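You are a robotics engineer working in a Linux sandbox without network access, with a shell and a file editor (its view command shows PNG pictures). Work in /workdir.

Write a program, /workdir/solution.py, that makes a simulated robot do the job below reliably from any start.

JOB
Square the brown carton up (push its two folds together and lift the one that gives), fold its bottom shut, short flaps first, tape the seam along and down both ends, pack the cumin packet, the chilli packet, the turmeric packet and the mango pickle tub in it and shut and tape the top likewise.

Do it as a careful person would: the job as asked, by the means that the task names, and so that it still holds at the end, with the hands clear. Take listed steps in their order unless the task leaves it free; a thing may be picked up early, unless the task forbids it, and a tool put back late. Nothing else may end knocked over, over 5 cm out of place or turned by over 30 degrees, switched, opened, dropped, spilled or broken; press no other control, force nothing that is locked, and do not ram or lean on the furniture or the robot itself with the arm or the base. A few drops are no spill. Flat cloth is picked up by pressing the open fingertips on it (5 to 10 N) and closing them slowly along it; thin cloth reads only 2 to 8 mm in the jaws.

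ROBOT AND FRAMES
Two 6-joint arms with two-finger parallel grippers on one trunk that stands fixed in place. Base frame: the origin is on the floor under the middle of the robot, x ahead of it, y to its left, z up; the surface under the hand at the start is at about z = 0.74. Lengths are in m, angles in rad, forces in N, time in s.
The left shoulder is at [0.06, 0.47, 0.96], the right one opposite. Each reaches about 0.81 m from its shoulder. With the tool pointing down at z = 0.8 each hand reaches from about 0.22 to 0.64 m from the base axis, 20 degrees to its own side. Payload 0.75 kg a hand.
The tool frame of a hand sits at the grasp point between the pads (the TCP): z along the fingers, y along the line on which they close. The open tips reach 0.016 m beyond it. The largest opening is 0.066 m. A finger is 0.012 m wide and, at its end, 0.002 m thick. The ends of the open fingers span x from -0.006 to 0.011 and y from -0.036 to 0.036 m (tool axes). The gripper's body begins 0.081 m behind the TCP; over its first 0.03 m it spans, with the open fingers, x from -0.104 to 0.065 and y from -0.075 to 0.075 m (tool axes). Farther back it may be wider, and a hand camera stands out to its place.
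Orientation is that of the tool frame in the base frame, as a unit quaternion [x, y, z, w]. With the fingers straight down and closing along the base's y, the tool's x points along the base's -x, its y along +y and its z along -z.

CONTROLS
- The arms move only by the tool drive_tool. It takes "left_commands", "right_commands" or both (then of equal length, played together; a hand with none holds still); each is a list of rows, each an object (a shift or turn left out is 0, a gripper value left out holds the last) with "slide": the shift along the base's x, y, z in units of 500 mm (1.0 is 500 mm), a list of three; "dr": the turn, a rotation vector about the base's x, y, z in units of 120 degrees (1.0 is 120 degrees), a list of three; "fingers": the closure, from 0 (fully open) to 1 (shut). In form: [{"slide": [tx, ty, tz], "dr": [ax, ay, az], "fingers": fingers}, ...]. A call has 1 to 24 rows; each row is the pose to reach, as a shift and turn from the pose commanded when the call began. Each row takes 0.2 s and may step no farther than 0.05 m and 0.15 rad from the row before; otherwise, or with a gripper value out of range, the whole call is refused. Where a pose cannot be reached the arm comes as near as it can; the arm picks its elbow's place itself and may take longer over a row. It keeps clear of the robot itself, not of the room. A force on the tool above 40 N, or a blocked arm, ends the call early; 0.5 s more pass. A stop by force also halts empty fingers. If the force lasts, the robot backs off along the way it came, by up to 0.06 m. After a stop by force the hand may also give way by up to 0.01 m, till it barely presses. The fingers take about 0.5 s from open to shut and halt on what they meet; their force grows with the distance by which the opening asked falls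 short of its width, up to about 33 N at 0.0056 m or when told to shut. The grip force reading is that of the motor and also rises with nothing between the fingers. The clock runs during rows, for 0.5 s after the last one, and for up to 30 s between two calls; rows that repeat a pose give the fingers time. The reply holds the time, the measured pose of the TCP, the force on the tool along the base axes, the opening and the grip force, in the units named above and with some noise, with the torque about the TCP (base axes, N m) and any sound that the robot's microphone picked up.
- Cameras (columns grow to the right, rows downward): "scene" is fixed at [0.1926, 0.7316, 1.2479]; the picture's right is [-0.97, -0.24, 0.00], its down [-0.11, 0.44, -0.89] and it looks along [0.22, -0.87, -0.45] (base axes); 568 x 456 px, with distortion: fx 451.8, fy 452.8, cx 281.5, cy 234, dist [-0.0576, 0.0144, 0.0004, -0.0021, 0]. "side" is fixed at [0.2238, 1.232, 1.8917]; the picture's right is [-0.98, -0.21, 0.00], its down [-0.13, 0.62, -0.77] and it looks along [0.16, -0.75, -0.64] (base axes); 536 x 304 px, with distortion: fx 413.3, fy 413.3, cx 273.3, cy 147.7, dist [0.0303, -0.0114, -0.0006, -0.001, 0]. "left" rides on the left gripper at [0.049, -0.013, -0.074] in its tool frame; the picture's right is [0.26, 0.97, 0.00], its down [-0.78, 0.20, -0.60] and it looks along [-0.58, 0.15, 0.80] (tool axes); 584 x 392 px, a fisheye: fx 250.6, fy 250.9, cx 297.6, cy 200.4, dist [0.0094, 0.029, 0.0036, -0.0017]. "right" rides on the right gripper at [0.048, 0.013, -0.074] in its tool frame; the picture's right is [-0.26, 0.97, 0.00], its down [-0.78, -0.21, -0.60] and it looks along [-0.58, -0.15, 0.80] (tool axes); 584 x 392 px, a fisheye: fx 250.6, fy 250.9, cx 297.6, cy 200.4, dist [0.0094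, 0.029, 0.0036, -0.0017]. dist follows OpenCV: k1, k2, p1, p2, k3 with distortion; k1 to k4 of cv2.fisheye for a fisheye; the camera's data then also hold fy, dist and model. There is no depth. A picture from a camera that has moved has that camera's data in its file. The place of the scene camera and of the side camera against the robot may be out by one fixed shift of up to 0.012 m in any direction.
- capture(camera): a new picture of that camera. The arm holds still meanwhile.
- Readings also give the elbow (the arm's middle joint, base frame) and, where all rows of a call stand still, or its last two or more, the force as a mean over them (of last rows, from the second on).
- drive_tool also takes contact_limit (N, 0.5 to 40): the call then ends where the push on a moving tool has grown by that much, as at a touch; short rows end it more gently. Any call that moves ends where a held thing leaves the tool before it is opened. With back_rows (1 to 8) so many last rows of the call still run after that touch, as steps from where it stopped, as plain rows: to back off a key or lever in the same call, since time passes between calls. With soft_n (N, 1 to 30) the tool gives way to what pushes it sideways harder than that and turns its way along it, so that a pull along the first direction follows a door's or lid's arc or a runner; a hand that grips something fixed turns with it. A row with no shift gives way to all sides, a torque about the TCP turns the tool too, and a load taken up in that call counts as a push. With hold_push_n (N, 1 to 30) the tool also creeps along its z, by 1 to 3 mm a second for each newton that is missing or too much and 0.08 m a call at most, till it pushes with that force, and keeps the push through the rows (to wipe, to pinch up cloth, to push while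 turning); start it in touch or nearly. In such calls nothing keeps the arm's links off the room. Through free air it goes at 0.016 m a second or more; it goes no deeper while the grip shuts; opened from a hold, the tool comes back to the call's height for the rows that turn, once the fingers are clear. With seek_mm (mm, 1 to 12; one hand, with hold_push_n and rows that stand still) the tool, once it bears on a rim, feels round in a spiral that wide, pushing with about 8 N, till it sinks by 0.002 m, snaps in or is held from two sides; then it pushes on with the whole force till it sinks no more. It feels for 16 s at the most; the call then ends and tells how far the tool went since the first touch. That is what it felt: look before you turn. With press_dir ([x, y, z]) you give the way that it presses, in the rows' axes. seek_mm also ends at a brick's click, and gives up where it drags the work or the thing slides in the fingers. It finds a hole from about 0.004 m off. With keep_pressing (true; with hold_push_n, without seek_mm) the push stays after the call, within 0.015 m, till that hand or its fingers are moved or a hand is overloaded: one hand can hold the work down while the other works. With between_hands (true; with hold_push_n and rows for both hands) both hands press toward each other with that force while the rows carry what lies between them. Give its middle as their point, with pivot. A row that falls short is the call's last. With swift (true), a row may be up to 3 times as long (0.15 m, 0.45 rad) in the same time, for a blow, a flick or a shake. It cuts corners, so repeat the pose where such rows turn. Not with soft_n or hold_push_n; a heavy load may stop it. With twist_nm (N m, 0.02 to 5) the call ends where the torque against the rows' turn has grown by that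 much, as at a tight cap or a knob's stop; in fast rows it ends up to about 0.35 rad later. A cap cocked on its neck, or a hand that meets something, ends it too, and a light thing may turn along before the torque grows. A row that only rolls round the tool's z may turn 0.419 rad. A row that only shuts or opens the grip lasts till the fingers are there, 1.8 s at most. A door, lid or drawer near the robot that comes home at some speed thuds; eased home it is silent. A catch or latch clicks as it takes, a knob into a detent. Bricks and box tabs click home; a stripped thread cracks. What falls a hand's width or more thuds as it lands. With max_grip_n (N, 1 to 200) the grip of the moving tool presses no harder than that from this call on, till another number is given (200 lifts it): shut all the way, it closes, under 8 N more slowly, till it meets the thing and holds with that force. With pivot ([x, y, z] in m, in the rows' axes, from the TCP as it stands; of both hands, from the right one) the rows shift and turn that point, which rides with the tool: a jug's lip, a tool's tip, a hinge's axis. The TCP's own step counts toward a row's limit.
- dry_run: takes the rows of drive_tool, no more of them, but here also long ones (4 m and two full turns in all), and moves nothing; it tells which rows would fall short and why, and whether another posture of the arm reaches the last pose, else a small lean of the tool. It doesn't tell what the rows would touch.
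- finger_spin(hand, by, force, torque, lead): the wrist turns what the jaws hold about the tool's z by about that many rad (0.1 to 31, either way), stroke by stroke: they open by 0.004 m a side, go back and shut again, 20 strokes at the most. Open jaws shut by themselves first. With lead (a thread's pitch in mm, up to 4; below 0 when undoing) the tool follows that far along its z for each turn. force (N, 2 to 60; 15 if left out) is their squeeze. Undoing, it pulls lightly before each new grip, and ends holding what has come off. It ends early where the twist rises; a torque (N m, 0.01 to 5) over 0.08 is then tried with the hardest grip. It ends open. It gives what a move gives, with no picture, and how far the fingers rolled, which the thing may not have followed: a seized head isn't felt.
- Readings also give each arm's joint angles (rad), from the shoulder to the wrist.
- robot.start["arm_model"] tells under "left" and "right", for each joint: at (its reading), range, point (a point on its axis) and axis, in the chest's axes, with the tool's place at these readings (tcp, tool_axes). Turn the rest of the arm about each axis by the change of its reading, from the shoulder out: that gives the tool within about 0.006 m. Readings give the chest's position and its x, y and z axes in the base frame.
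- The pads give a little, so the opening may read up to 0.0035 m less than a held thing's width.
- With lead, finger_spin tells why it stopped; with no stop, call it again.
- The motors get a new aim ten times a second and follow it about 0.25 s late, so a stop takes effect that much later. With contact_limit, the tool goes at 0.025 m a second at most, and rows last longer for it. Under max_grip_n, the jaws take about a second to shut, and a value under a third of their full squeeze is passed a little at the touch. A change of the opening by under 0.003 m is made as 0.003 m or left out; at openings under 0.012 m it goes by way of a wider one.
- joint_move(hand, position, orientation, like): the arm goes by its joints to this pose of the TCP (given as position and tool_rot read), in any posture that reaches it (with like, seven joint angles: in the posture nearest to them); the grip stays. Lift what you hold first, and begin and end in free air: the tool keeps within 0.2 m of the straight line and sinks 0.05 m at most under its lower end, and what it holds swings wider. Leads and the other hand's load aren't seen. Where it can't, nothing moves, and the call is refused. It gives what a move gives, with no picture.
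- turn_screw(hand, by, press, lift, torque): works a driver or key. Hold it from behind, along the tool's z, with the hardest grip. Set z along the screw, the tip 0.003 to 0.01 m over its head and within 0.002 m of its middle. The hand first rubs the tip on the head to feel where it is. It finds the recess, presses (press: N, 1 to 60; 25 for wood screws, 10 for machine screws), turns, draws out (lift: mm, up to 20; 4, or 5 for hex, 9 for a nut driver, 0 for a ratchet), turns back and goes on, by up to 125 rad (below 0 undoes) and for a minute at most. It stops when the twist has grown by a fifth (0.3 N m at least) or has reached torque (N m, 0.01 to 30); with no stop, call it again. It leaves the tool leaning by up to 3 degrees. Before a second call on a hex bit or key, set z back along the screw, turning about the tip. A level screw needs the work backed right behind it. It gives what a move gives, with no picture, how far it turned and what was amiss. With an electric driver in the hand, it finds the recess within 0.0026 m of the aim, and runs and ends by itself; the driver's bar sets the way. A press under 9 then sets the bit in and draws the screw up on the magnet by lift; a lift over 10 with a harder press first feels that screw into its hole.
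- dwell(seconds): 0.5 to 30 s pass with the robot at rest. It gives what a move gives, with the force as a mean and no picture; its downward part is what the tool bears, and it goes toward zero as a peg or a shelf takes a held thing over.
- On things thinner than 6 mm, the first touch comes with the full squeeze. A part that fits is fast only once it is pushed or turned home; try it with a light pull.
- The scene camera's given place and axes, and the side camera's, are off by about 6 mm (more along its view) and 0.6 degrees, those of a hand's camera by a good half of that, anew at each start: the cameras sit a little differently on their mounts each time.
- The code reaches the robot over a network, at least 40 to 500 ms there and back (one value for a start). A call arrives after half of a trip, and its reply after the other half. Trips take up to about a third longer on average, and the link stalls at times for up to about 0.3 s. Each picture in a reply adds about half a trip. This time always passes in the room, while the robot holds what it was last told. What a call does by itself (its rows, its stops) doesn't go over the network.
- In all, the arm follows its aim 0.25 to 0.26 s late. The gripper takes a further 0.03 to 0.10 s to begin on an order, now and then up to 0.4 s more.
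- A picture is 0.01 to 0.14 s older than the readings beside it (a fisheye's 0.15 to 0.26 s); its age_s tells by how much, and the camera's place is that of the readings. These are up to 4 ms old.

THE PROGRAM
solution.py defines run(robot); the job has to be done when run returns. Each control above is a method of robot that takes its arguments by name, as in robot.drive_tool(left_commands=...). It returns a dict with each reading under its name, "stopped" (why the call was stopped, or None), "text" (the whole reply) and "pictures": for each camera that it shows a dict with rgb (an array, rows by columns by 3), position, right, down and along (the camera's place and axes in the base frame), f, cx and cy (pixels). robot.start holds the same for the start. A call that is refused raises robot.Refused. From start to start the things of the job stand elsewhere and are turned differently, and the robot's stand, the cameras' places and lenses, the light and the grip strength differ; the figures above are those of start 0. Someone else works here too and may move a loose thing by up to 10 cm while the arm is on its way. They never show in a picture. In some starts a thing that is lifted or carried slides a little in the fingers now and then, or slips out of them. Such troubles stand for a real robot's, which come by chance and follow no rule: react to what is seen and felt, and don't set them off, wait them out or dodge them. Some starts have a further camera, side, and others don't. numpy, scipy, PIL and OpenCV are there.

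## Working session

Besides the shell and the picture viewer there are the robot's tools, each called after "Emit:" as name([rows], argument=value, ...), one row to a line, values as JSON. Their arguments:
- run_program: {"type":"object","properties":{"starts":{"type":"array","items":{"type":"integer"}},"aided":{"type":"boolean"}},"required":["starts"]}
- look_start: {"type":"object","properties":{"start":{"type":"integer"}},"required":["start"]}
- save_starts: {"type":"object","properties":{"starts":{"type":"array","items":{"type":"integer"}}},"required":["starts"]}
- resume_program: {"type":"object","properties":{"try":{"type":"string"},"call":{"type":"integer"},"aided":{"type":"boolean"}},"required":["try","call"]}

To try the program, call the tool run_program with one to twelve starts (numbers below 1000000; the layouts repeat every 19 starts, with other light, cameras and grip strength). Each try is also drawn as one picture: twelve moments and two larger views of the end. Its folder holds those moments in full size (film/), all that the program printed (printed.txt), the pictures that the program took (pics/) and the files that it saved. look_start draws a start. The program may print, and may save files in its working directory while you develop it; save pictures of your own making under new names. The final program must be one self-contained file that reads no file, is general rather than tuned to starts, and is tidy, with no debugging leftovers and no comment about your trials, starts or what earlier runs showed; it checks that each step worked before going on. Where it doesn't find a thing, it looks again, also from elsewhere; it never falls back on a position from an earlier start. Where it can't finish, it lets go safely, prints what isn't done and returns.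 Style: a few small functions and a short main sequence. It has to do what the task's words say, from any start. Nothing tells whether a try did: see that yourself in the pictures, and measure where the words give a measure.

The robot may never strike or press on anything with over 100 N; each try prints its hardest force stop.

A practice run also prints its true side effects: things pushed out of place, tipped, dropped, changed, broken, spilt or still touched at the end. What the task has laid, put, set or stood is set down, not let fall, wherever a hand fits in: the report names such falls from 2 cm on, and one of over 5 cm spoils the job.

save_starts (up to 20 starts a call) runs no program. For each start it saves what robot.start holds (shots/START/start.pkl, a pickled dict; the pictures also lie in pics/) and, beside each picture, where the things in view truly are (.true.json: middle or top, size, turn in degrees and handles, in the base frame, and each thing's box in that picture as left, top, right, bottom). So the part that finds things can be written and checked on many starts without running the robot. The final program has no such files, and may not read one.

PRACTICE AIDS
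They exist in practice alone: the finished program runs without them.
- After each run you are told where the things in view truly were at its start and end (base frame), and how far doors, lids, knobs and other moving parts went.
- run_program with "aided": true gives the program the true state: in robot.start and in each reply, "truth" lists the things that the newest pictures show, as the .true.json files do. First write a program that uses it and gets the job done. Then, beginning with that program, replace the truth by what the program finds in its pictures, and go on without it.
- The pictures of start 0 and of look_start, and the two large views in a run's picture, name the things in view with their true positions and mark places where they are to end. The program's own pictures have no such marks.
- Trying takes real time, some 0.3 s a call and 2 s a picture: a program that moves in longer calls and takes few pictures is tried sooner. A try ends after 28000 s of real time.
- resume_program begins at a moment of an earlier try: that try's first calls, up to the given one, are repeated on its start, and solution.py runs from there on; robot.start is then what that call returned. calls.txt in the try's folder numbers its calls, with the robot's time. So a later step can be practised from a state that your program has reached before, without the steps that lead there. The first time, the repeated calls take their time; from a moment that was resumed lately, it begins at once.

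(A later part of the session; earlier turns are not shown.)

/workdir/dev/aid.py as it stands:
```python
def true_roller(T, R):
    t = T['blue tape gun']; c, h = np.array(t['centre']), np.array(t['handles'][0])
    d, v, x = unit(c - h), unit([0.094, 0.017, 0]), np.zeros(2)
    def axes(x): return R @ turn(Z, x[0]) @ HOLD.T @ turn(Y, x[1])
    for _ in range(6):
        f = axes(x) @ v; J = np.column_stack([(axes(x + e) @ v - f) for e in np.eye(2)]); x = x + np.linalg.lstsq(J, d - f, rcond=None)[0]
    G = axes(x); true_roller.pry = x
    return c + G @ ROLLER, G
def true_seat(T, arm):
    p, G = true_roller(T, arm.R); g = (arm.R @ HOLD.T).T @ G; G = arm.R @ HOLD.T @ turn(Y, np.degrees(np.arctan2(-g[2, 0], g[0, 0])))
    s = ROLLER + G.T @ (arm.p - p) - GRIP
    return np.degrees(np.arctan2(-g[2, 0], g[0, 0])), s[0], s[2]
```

Emit:
run_program(starts=[228,231,241,245,240,232], aided=true)

```text
start 228: the program ran to its end; ended at 646 s after 285 calls; force stops 0; side effects: none; picture: runs/073_start228/film.png
truly, at the start (base frame, m): brown carton middle [0.335, 0.06, 0.742], turned -80.0 degrees; cumin packet middle [0.507, 0.165, 0.758], turned 101.0 degrees; brown carton inside top [0.292, 0.052, 0.818], turned -80.0 degrees; chilli packet middle [0.576, 0.049, 0.758], turned -79.0 degrees; turmeric packet middle [0.563, -0.057, 0.758], turned -89.0 degrees; mango pickle tub middle [0.591, -0.137, 0.774], turned -7.0 degrees; brown carton left top flap middle [0.414, 0.104, 0.748], turned to 0.0 degrees (shut 90.0, open 0.0); brown carton left wall middle [0.33, 0.09, 0.748], turned to 2.0 degrees (shut 90.0, open 0.0); brown carton front top flap middle [0.423, 0.075, 0.742], turned to 0.0 degrees (shut 90.0, open 0.0); brown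 carton left bottom flap middle [0.247, 0.075, 0.748], turned to 0.0 degrees (shut 90.0, open 0.0); brown carton front bottom flap middle [0.248, 0.045, 0.742], turned to 0.0 degrees (shut 90.0, open 0.0); brown carton back bottom flap middle [0.274, -0.103, 0.751], turned to 0.0 degrees (shut 90.0, open 0.0); brown carton back top flap middle [0.449, -0.072, 0.751], turned to 0.0 degrees (shut 90.0, open 0.0); brown carton back wall middle [0.361, -0.088, 0.751], turned to 178.0 degrees (shut 90.0, open 0.0); brown carton right bottom flap middle [0.283, -0.132, 0.744], turned to -0.0 degrees (shut 90.0, open 0.0); brown carton right wall middle [0.367, -0.118, 0.744], turned to 2.0 degrees (shut 90.0, open 0.0)
truly, at the end (base frame, m): brown carton middle [0.352, 0.087, 0.866], turned 162.0 degrees; cumin packet middle [0.518, 0.164, 0.758], turned 102.0 degrees; brown carton inside top [0.329, 0.014, 0.911], turned 162.0 degrees; chilli packet middle [0.576, 0.049, 0.758], turned -79.0 degrees; turmeric packet middle [0.563, -0.057, 0.758], turned -89.0 degrees; mango pickle tub middle [0.591, -0.137, 0.774], turned -7.0 degrees; brown carton back bottom flap middle [0.312, -0.021, 0.917], turned to 90.2 degrees (shut 90.0, open 0.0); brown carton right bottom flap middle [0.261, 0.035, 0.913], turned to 90.0 degrees (shut 90.0, open 0.0); brown carton front bottom flap middle [0.341, 0.051, 0.917], turned to 90.3 degrees (shut 90.0, open 0.0); brown carton back wall middle [0.301, -0.058, 0.866], turned to 92.1 degrees (shut 90.0, open 0.0); brown carton right wall middle [0.225, 0.047, 0.866], turned to 87.9 degrees (shut 90.0, open 0.0); brown carton left bottom flap middle [0.392, -0.005, 0.913], turned to 90.0 degrees (shut 90.0, open 0.0); brown carton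 left wall middle [0.428, -0.018, 0.866], turned to 87.9 degrees (shut 90.0, open 0.0); brown carton back top flap middle [0.301, -0.057, 0.778], turned to 1.3 degrees (shut 90.0, open 0.0); brown carton right top flap middle [0.225, 0.047, 0.782], turned to 0.0 degrees (shut 90.0, open 0.0); brown carton front top flap middle [0.352, 0.087, 0.778], turned to 1.1 degrees (shut 90.0, open 0.0)
truly, parts that move: brown carton left top flap turns from 90 (shut) to 0 (open) degrees: 0 at the start, 0 to 0 on the way, 0 at the end; brown carton left wall turns from 90 (shut) to 0 (open) degrees: 2 at the start, 2 to 135 on the way, 87.9 at the end; brown carton front top flap turns from 90 (shut) to 0 (open) degrees: 0 at the start, -1.9 to 1.7 on the way, 1.1 at the end; brown carton left bottom flap turns from 90 (shut) to 0 (open) degrees: 0 at the start, 0 to 132.5 on the way, 90 at the end; brown carton front bottom flap turns from 90 (shut) to 0 (open) degrees: 0 at the start, -1.3 to 90.3 on the way, 90.3 at the end; brown carton back bottom flap turns from 90 (shut) to 0 (open) degrees: 0 at the start, -0.9 to 90.3 on the way, 90.2 at the end; brown carton back top flap turns from 90 (shut) to 0 (open) degrees: 0 at the start, -0.1 to 2.8 on the way, 1.3 at the end; brown carton back wall turns from 90 (shut) to 0 (open) degrees: 178 at the start, 45 to 178 on the way, 92.1 at the end

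start 231: the program ran to its end; ended at 583 s after 287 calls; force stops 0; side effects: none; picture: runs/073_start231/film.png
truly, at the start (base frame, m): brown carton middle [0.395, 0.065, 0.742], turned -116.0 degrees; cumin packet middle [0.609, 0.125, 0.758], turned -64.0 degrees; brown carton inside top [0.354, 0.084, 0.818], turned -116.0 degrees; chilli packet middle [0.612, 0.04, 0.758], turned -90.0 degrees; turmeric packet middle [0.612, -0.037, 0.758], turned -84.0 degrees; mango pickle tub middle [0.64, -0.129, 0.774], turned 52.0 degrees; brown carton back wall middle [0.329, -0.07, 0.751], turned to 178.0 degrees (shut 90.0, open 0.0); brown carton right wall middle [0.316, -0.097, 0.744], turned to 2.0 degrees (shut 90.0, open 0.0); brown carton back top flap middle [0.409, -0.109, 0.751], turned to 0.0 degrees (shut 90.0, open 0.0); brown carton right top flap middle [0.393, -0.134, 0.744], turned to -0.0 degrees (shut 90.0, open 0.0); brown carton back bottom flap middle [0.249, -0.031, 0.751], turned to 0.0 degrees (shut 90.0, open 0.0); brown carton right bottom flap middle [0.24, -0.06, 0.744], turned to -0.0 degrees (shut 90.0, open 0.0); brown carton left bottom flap middle [0.331, 0.129, 0.748], turned to 0.0 degrees (shut 90.0, open 0.0); brown carton front bottom flap middle [0.315, 0.104, 0.742], turned to 0.0 degrees (shut 90.0, open 0.0); blue tape gun middle [0.421, -0.26, 0.769], turned 4.0 degrees; brown carton left wall middle [0.408, 0.092, 0.748], turned to 2.0 degrees (shut 90.0, open 0.0)
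truly, at the end (base frame, m): brown carton middle [0.349, 0.086, 0.866], turned 163.0 degrees; cumin packet middle [0.609, 0.125, 0.758], turned -64.0 degrees; brown carton inside top [0.327, 0.013, 0.911], turned 163.0 degrees; chilli packet middle [0.612, 0.04, 0.758], turned -90.0 degrees; turmeric packet middle [0.612, -0.037, 0.758], turned -84.0 degrees; mango pickle tub middle [0.64, -0.129, 0.774], turned 52.0 degrees; brown carton back bottom flap middle [0.312, -0.023, 0.917], turned to 90.2 degrees (shut 90.0, open 0.0); brown carton right bottom flap middle [0.259, 0.033, 0.913], turned to 90.0 degrees (shut 90.0, open 0.0); brown carton front bottom flap middle [0.338, 0.05, 0.917], turned to 90.3 degrees (shut 90.0, open 0.0); brown carton back wall middle [0.301, -0.06, 0.866], turned to 91.4 degrees (shut 90.0, open 0.0); brown carton left bottom flap middle [0.391, -0.006, 0.913], turned to 90.0 degrees (shut 90.0, open 0.0); brown carton right wall middle [0.223, 0.044, 0.866], turned to 88.6 degrees (shut 90.0, open 0.0); brown carton left wall middle [0.427, -0.018, 0.866], turned to 88.6 degrees (shut 90.0, open 0.0); brown carton back top flap middle [0.301, -0.059, 0.778], turned to 1.0 degrees (shut 90.0, open 0.0); brown carton right top flap middle [0.223, 0.045, 0.782], turned to 0.0 degrees (shut 90.0, open 0.0); brown carton front top flap middle [0.349, 0.086, 0.778], turned to 0.8 degrees (shut 90.0, open 0.0)
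truly, parts that move: brown carton back wall turns from 90 (shut) to 0 (open) degrees: 178 at the start, 45 to 178 on the way, 91.4 at the end; brown carton right wall turns from 90 (shut) to 0 (open) degrees: 2 at the start, 2 to 135 on the way, 88.6 at the end; brown carton back top flap turns from 90 (shut) to 0 (open) degrees: 0 at the start, 0 to 3.3 on the way, 1 at the end; brown carton right top flap turns from 90 (shut) to 0 (open) degrees: -0 at the start, -0 to -0 on the way, 0 at the end; brown carton back bottom flap turns from 90 (shut) to 0 (open) degrees: 0 at the start, -0.9 to 90.3 on the way, 90.2 at the end; brown carton right bottom flap turns from 90 (shut) to 0 (open) degrees: -0 at the start, -0 to 132.7 on the way, 90 at the end; brown carton left bottom flap turns from 90 (shut) to 0 (open) degrees: 0 at the start, 0 to 131.4 on the way, 90 at the end; brown carton front bottom flap turns from 90 (shut) to 0 (open) degrees: 0 at the start, -0.7 to 90.3 on the way, 90.3 at the end

start 241: the program ran to its end; ended at 561 s after 280 calls; force stops 0; side effects: none; picture: runs/073_start241/film.png
truly, at the start (base frame, m): brown carton middle [0.385, 0.12, 0.742], turned -90.0 degrees; cumin packet middle [0.608, 0.201, 0.758], turned 178.0 degrees; brown carton inside top [0.34, 0.12, 0.818], turned -90.0 degrees; chilli packet middle [0.585, 0.087, 0.758], turned -89.0 degrees; turmeric packet middle [0.554, -0.008, 0.758], turned -170.0 degrees; mango pickle tub middle [0.586, -0.104, 0.774], turned -104.0 degrees; brown carton back wall middle [0.385, -0.03, 0.751], turned to 178.0 degrees (shut 90.0, open 0.0); brown carton back bottom flap middle [0.296, -0.03, 0.751], turned to 0.0 degrees (shut 90.0, open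 0.0); brown carton back top flap middle [0.474, -0.03, 0.751], turned to 0.0 degrees (shut 90.0, open 0.0); blue tape gun middle [0.419, -0.217, 0.769], turned 0.0 degrees; brown carton left wall middle [0.385, 0.15, 0.748], turned to 2.0 degrees (shut 90.0, open 0.0); brown carton front bottom flap middle [0.296, 0.12, 0.742], turned to 0.0 degrees (shut 90.0, open 0.0); brown carton left top flap middle [0.47, 0.15, 0.748], turned to 0.0 degrees (shut 90.0, open 0.0); brown carton left bottom flap middle [0.3, 0.15, 0.748], turned to 0.0 degrees (shut 90.0, open 0.0); brown carton front top flap middle [0.474, 0.12, 0.742], turned to 0.0 degrees (shut 90.0, open 0.0)
truly, at the end (base frame, m): brown carton middle [0.35, 0.087, 0.866], turned 161.0 degrees; cumin packet middle [0.608, 0.201, 0.758], turned 178.0 degrees; brown carton inside top [0.325, 0.014, 0.911], turned 161.0 degrees; chilli packet middle [0.585, 0.087, 0.758], turned -89.0 degrees; turmeric packet middle [0.554, -0.008, 0.758], turned -170.0 degrees; mango pickle tub middle [0.586, -0.104, 0.774], turned -104.0 degrees; brown carton back bottom flap middle [0.307, -0.02, 0.917], turned to 90.3 degrees (shut 90.0, open 0.0); brown carton right bottom flap middle [0.257, 0.036, 0.913], turned to 90.0 degrees (shut 90.0, open 0.0); brown carton front bottom flap middle [0.338, 0.05, 0.917], turned to 90.3 degrees (shut 90.0, open 0.0); brown carton back wall middle [0.294, -0.057, 0.866], turned to 92.6 degrees (shut 90.0, open 0.0); brown carton right wall middle [0.221, 0.05, 0.866], turned to 87.4 degrees (shut 90.0, open 0.0); brown carton left bottom flap middle [0.388, -0.006, 0.913], turned to 90.0 degrees (shut 90.0, open 0.0); brown carton left wall middle [0.423, -0.02, 0.866], turned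 to 87.4 degrees (shut 90.0, open 0.0); brown carton back top flap middle [0.294, -0.056, 0.778], turned to 0.4 degrees (shut 90.0, open 0.0); brown carton right top flap middle [0.221, 0.05, 0.782], turned to 0.0 degrees (shut 90.0, open 0.0); brown carton front top flap middle [0.35, 0.085, 0.778], turned to 1.8 degrees (shut 90.0, open 0.0)
truly, parts that move: brown carton back wall turns from 90 (shut) to 0 (open) degrees: 178 at the start, 45 to 178 on the way, 92.6 at the end; brown carton back bottom flap turns from 90 (shut) to 0 (open) degrees: 0 at the start, -0.6 to 90.3 on the way, 90.3 at the end; brown carton back top flap turns from 90 (shut) to 0 (open) degrees: 0 at the start, 0 to 3.4 on the way, 0.4 at the end; brown carton left wall turns from 90 (shut) to 0 (open) degrees: 2 at the start, 2 to 135 on the way, 87.4 at the end; brown carton front bottom flap turns from 90 (shut) to 0 (open) degrees: 0 at the start, -1.1 to 90.3 on the way, 90.3 at the end; brown carton left top flap turns from 90 (shut) to 0 (open) degrees: 0 at the start, 0 to 0 on the way, -0 at the end; brown carton left bottom flap turns from 90 (shut) to 0 (open) degrees: 0 at the start, 0 to 133 on the way, 90 at the end; brown carton front top flap turns from 90 (shut) to 0 (open) degrees: 0 at the start, -1.2 to 2.2 on the way, 1.8 at the end

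start 245: the program ran to its end; ended at 614 s after 279 calls; force stops 0; side effects: none; picture: runs/073_start245/film.png
truly, at the start (base frame, m): brown carton middle [0.385, 0.07, 0.742], turned -90.0 degrees; cumin packet middle [0.606, 0.12, 0.758], turned 168.0 degrees; brown carton inside top [0.34, 0.07, 0.818], turned -90.0 degrees; chilli packet middle [0.585, 0.037, 0.758], turned -89.0 degrees; turmeric packet middle [0.585, -0.047, 0.758], turned -93.0 degrees; mango pickle tub middle [0.641, -0.127, 0.774], turned -22.0 degrees; brown carton back bottom flap middle [0.296, -0.08, 0.751], turned to 0.0 degrees (shut 90.0, open 0.0); brown carton back wall middle [0.385, -0.08, 0.751], turned to 178.0 degrees (shut 90.0, open 0.0); brown carton left wall middle [0.385, 0.1, 0.748], turned to 2.0 degrees (shut 90.0, open 0.0); brown carton left top flap middle [0.47, 0.1, 0.748], turned to 0.0 degrees (shut 90.0, open 0.0); blue tape gun middle [0.419, -0.267, 0.769], turned 0.0 degrees; brown carton left bottom flap middle [0.3, 0.1, 0.748], turned to 0.0 degrees (shut 90.0, open 0.0); brown carton front top flap middle [0.474, 0.07, 0.742], turned to 0.0 degrees (shut 90.0, open 0.0); brown carton back top flap middle [0.474, -0.08, 0.751], turned to 0.0 degrees (shut 90.0, open 0.0); brown carton front bottom flap middle [0.296, 0.07, 0.742], turned to 0.0 degrees (shut 90.0, open 0.0)
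truly, at the end (base frame, m): brown carton middle [0.358, 0.091, 0.866], turned 162.0 degrees; cumin packet middle [0.606, 0.12, 0.758], turned 168.0 degrees; brown carton inside top [0.334, 0.018, 0.911], turned 162.0 degrees; chilli packet middle [0.585, 0.037, 0.758], turned -89.0 degrees; turmeric packet middle [0.585, -0.047, 0.758], turned -93.0 degrees; mango pickle tub middle [0.641, -0.127, 0.774], turned -22.0 degrees; brown carton back bottom flap middle [0.316, -0.017, 0.917], turned to 90.2 degrees (shut 90.0, open 0.0); brown carton right bottom flap middle [0.265, 0.039, 0.913], turned to 90.0 degrees (shut 90.0, open 0.0); brown carton front bottom flap middle [0.346, 0.055, 0.917], turned to 90.3 degrees (shut 90.0, open 0.0); brown carton back wall middle [0.304, -0.053, 0.866], turned to 92.6 degrees (shut 90.0, open 0.0); brown carton right wall middle [0.229, 0.052, 0.866], turned to 87.4 degrees (shut 90.0, open 0.0); brown carton left bottom flap middle [0.396, -0.001, 0.913], turned to 90.0 degrees (shut 90.0, open 0.0); brown carton left wall middle [0.432, -0.015, 0.866], turned to 87.4 degrees (shut 90.0, open 0.0); brown carton back top flap middle [0.304, -0.052, 0.778], turned to 1.1 degrees (shut 90.0, open 0.0); brown carton right top flap middle [0.229, 0.052, 0.782], turned to 0.0 degrees (shut 90.0, open 0.0); brown carton front top flap middle [0.357, 0.09, 0.778], turned to 1.4 degrees (shut 90.0, open 0.0)
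truly, parts that move: brown carton back bottom flap turns from 90 (shut) to 0 (open) degrees: 0 at the start, -0.9 to 90.3 on the way, 90.2 at the end; brown carton back wall turns from 90 (shut) to 0 (open) degrees: 178 at the start, 45 to 178 on the way, 92.6 at the end; brown carton left wall turns from 90 (shut) to 0 (open) degrees: 2 at the start, 2 to 135 on the way, 87.4 at the end; brown carton left top flap turns from 90 (shut) to 0 (open) degrees: 0 at the start, 0 to 0 on the way, 0 at the end; brown carton left bottom flap turns from 90 (shut) to 0 (open) degrees: 0 at the start, 0 to 130.7 on the way, 90 at the end; brown carton front top flap turns from 90 (shut) to 0 (open) degrees: 0 at the start, -1.2 to 2.3 on the way, 1.4 at the end; brown carton back top flap turns from 90 (shut) to 0 (open) degrees: 0 at the start, 0 to 3.4 on the way, 1.1 at the end; brown carton front bottom flap turns from 90 (shut) to 0 (open) degrees: 0 at the start, -1.5 to 90.3 on the way, 90.3 at the end

start 240: the program ran to its end; ended at 572 s after 277 calls; force stops 0; side effects: none; picture: runs/073_start240/film.png
truly, at the start (base frame, m): brown carton middle [0.405, 0.071, 0.742], turned -85.0 degrees; cumin packet middle [0.631, 0.127, 0.758], turned 127.0 degrees; brown carton inside top [0.36, 0.067, 0.818], turned -85.0 degrees; chilli packet middle [0.585, 0.037, 0.758], turned -89.0 degrees; turmeric packet middle [0.624, -0.052, 0.758], turned -122.0 degrees; mango pickle tub middle [0.59, -0.147, 0.774], turned -133.0 degrees; brown carton back bottom flap middle [0.328, -0.086, 0.751], turned to 0.0 degrees (shut 90.0, open 0.0); brown carton right bottom flap middle [0.335, -0.116, 0.744], turned to -0.0 degrees (shut 90.0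, open 0.0); brown carton back wall middle [0.417, -0.079, 0.751], turned to 178.0 degrees (shut 90.0, open 0.0); brown carton left wall middle [0.402, 0.101, 0.748], turned to 2.0 degrees (shut 90.0, open 0.0); brown carton right wall middle [0.42, -0.109, 0.744], turned to 2.0 degrees (shut 90.0, open 0.0); brown carton left bottom flap middle [0.318, 0.094, 0.748], turned to 0.0 degrees (shut 90.0, open 0.0); brown carton left top flap middle [0.487, 0.108, 0.748], turned to 0.0 degrees (shut 90.0, open 0.0); brown carton front bottom flap middle [0.316, 0.063, 0.742], turned to 0.0 degrees (shut 90.0, open 0.0); blue tape gun middle [0.423, -0.269, 0.769], turned -2.0 degrees; brown carton back top flap middle [0.506, -0.071, 0.751], turned to 0.0 degrees (shut 90.0, open 0.0)
truly, at the end (base frame, m): brown carton middle [0.35, 0.087, 0.866], turned 163.0 degrees; cumin packet middle [0.631, 0.127, 0.758], turned 127.0 degrees; brown carton inside top [0.328, 0.014, 0.911], turned 163.0 degrees; chilli packet middle [0.585, 0.037, 0.758], turned -89.0 degrees; turmeric packet middle [0.624, -0.052, 0.758], turned -122.0 degrees; mango pickle tub middle [0.59, -0.147, 0.774], turned -133.0 degrees; brown carton right bottom flap middle [0.26, 0.034, 0.913], turned to 90.0 degrees (shut 90.0, open 0.0); brown carton back bottom flap middle [0.313, -0.022, 0.917], turned to 90.2 degrees (shut 90.0, open 0.0); brown carton front bottom flap middle [0.339, 0.051, 0.917], turned to 90.3 degrees (shut 90.0, open 0.0); brown carton back wall middle [0.302, -0.059, 0.866], turned to 91.5 degrees (shut 90.0, open 0.0); brown carton right wall middle [0.224, 0.046, 0.866], turned to 88.5 degrees (shut 90.0, open 0.0); brown carton left bottom flap middle [0.392, -0.005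, 0.913], turned to 90.0 degrees (shut 90.0, open 0.0); brown carton left wall middle [0.428, -0.017, 0.866], turned to 88.5 degrees (shut 90.0, open 0.0); brown carton right top flap middle [0.224, 0.046, 0.782], turned to 0.0 degrees (shut 90.0, open 0.0); brown carton back top flap middle [0.302, -0.058, 0.778], turned to 1.1 degrees (shut 90.0, open 0.0); brown carton front top flap middle [0.35, 0.086, 0.778], turned to 1.8 degrees (shut 90.0, open 0.0)
truly, parts that move: brown carton back bottom flap turns from 90 (shut) to 0 (open) degrees: 0 at the start, -0.9 to 90.3 on the way, 90.2 at the end; brown carton right bottom flap turns from 90 (shut) to 0 (open) degrees: -0 at the start, -0 to 132.6 on the way, 90 at the end; brown carton back wall turns from 90 (shut) to 0 (open) degrees: 178 at the start, 45 to 178 on the way, 91.5 at the end; brown carton left wall turns from 90 (shut) to 0 (open) degrees: 2 at the start, 2 to 135 on the way, 88.5 at the end; brown carton right wall turns from 90 (shut) to 0 (open) degrees: 2 at the start, 2 to 135 on the way, 88.5 at the end; brown carton left bottom flap turns from 90 (shut) to 0 (open) degrees: 0 at the start, 0 to 133.1 on the way, 90 at the end; brown carton left top flap turns from 90 (shut) to 0 (open) degrees: 0 at the start, 0 to 0 on the way, 0 at the end; brown carton front bottom flap turns from 90 (shut) to 0 (open) degrees: 0 at the start, -1.7 to 90.3 on the way, 90.3 at the end

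start 232: the program ran to its end; ended at 562 s after 276 calls; force stops 0; side effects: none; picture: runs/073_start232/film.png
truly, at the start (base frame, m): brown carton middle [0.324, 0.039, 0.742], turned -80.0 degrees; cumin packet middle [0.566, 0.15, 0.758], turned -139.0 degrees; brown carton inside top [0.28, 0.032, 0.818], turned -80.0 degrees; chilli packet middle [0.566, 0.027, 0.758], turned -84.0 degrees; turmeric packet middle [0.535, -0.048, 0.758], turned -87.0 degrees; mango pickle tub middle [0.61, -0.126, 0.774], turned 177.0 degrees; brown carton back wall middle [0.349, -0.108, 0.751], turned to 178.0 degrees (shut 90.0, open 0.0); brown carton back bottom flap middle [0.262, -0.123, 0.751], turned to 0.0 degrees (shut 90.0, open 0.0); brown carton back top flap middle [0.437, -0.093, 0.751], turned to 0.0 degrees (shut 90.0, open 0.0); brown carton left wall middle [0.319, 0.069, 0.748], turned to 2.0 degrees (shut 90.0, open 0.0); brown carton front bottom flap middle [0.236, 0.024, 0.742], turned to 0.0 degrees (shut 90.0, open 0.0); brown carton left bottom flap middle [0.235, 0.055, 0.748], turned to 0.0 degrees (shut 90.0, open 0.0); brown carton front top flap middle [0.411, 0.055, 0.742], turned to 0.0 degrees (shut 90.0, open 0.0); brown carton left top flap middle [0.402, 0.084, 0.748], turned to 0.0 degrees (shut 90.0, open 0.0); blue tape gun middle [0.454, -0.262, 0.769], turned -3.0 degrees
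truly, at the end (base frame, m): brown carton middle [0.34, 0.088, 0.866], turned 162.0 degrees; cumin packet middle [0.566, 0.15, 0.758], turned -139.0 degrees; brown carton inside top [0.317, 0.015, 0.911], turned 162.0 degrees; chilli packet middle [0.566, 0.027, 0.758], turned -84.0 degrees; turmeric packet middle [0.535, -0.048, 0.758], turned -87.0 degrees; mango pickle tub middle [0.61, -0.126, 0.774], turned 177.0 degrees; brown carton right bottom flap middle [0.25, 0.035, 0.913], turned to 90.0 degrees (shut 90.0, open 0.0); brown carton back bottom flap middle [0.302, -0.021, 0.917], turned to 90.2 degrees (shut 90.0, open 0.0); brown carton front bottom flap middle [0.329, 0.052, 0.917], turned to 90.3 degrees (shut 90.0, open 0.0); brown carton back wall middle [0.291, -0.058, 0.866], turned to 91.3 degrees (shut 90.0, open 0.0); brown carton right wall middle [0.213, 0.047, 0.866], turned to 88.7 degrees (shut 90.0, open 0.0); brown carton left bottom flap middle [0.381, -0.005, 0.913], turned to 90.0 degrees (shut 90.0, open 0.0); brown carton left wall middle [0.417, -0.017, 0.866], turned to 88.7 degrees (shut 90.0, open 0.0); brown carton back top flap middle [0.291, -0.057, 0.778], turned to 1.2 degrees (shut 90.0, open 0.0); brown carton right top flap middle [0.214, 0.047, 0.782], turned to 0.0 degrees (shut 90.0, open 0.0); brown carton front top flap middle [0.34, 0.087, 0.778], turned to 1.4 degrees (shut 90.0, open 0.0)
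truly, parts that move: brown carton back wall turns from 90 (shut) to 0 (open) degrees: 178 at the start, 45 to 178 on the way, 91.3 at the end; brown carton back bottom flap turns from 90 (shut) to 0 (open) degrees: 0 at the start, -1 to 90.3 on the way, 90.2 at the end; brown carton back top flap turns from 90 (shut) to 0 (open) degrees: 0 at the start, 0 to 3.5 on the way, 1.2 at the end; brown carton left wall turns from 90 (shut) to 0 (open) degrees: 2 at the start, 2 to 135 on the way, 88.7 at the end; brown carton front bottom flap turns from 90 (shut) to 0 (open) degrees: 0 at the start, -1.5 to 90.3 on the way, 90.3 at the end; brown carton left bottom flap turns from 90 (shut) to 0 (open) degrees: 0 at the start, 0 to 132.7 on the way, 90 at the end; brown carton front top flap turns from 90 (shut) to 0 (open) degrees: 0 at the start, -1.6 to 2.1 on the way, 1.4 at the end; brown carton left top flap turns from 90 (shut) to 0 (open) degrees: 0 at the start, 0 to 0 on the way, -0 at the end
```

```bash
cd /workdir; for r in runs/073_*; do echo -n "${r: -3}: "; grep -hE "WHOLE|STOP|EXC|contrast" $r/note.txt | cut -d' ' -f2- | tr '\n' ';'; echo; done; python3 dev/tp4.py 073
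```

```text
228: WHOLE True;  contrast [1.03, 1.01, 0.51, 0.4];WHOLE True;WHOLE False;
231: WHOLE True;  contrast [1.11, 1.11, 0.43, 0.38];WHOLE True;WHOLE True;
232: WHOLE True;  contrast [0.98, 0.97, 0.49, 0.47];WHOLE True;WHOLE True;
240: WHOLE True;  contrast [1.04, 1.0, 0.6, 0.53];WHOLE True;WHOLE True;
241: WHOLE True;  contrast [1.04, 1.04, 0.55, 0.53];WHOLE True;STOP the tape gun was not seen in the hand;
245: WHOLE True;  contrast [1.07, 1.0, 0.61, 0.3];WHOLE True;STOP stopped in row 1 (right hand): the held thing left the tool; the commanded pose is now the measured one;
228 G22 #159B (-18,-4)l-5p14rr [8]r [-1]rr [-8]rrrr (-38,-6)l60p10r (-62,-10)l63p13r S
228 G22 #210B (-15,3)l-6p14rr [10]rr [-4]rrrr (-26,1)l63p6 (-64,-7)l63p14rr S
228 G22 #258B (-16,-1)l-6p15rr [2]rr [-7]rrrrr (-34,-7)l61p8 (-68,-11)l62p12Sr S
231 G21 #164B (-15,6)l-8p13rr [17]rr rrrrrr (-24,2)l65p5r (-50,10)l68p10r r S
231 G21 #214B (-6,9)l-7p14rr [11]rr rrrr (-23,2)l66p4 (-49,-3)l67p13r rS
231 G21 #261B (-5,8)l-8p15rrr [6]rr rrrrrr (-25,3)l64p5r (-58,-0)l65p14rr S
232 G33 #156B (-17,-1)l-4p5rr [-1]rr [-1]rrrrr (-32,4)l63p2r (-66,5)l63p4r S
232 G33 #205B (-21,-1)l-4p5rr [2]rr [-3]rrrrrr (-28,3)l64p1r (-64,6)l64p3r S
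232 G33 #251B (-21,0)l-3p5rrr [4]r [2]rr [2]rrrrrr (-28,6)l64p2r (-66,7)l64p3r S
240 G25 #154B (-17,1)l-5p11rr [9]rr [3]rrrr (-27,4)l64p4r (-58,9)l65p10r S
240 G25 #204B (-13,2)l-4p12rr [10]rr [5]rrrrr (-27,8)l63p5r (-56,14)l64p10rr S
240 G25 #251B (-14,7)l-4p12rr [12]rr [4]rrrrr (-26,8)l64p4r (-57,10)l64p11rr S
241 G23 #170B (-11,-0)l-6p12rr [12]rr rrrrr (-27,4)l65p3 (-57,7)l66p11rr S
241 G22 #220B (-17,3)l-6p13rr [13]rr rrrrr (-28,1)l64p4r (-57,6)l66p11r S
245 G20 #158B (-6,-1)l-8p16rr [7]rr rrrrrr (-30,11)l65p6 (-58,6)l67p11r S
245 G20 #208B (-7,0)l-8p16rr [7]rr rrrrr (-26,2)l66p4 (-52,6)l68p11r r S
245 G16 #255B (6,24)l-16p5rrr [6]rr rrrrrr (-25,3)l66p3 (-49,5)l69p10r r S
```

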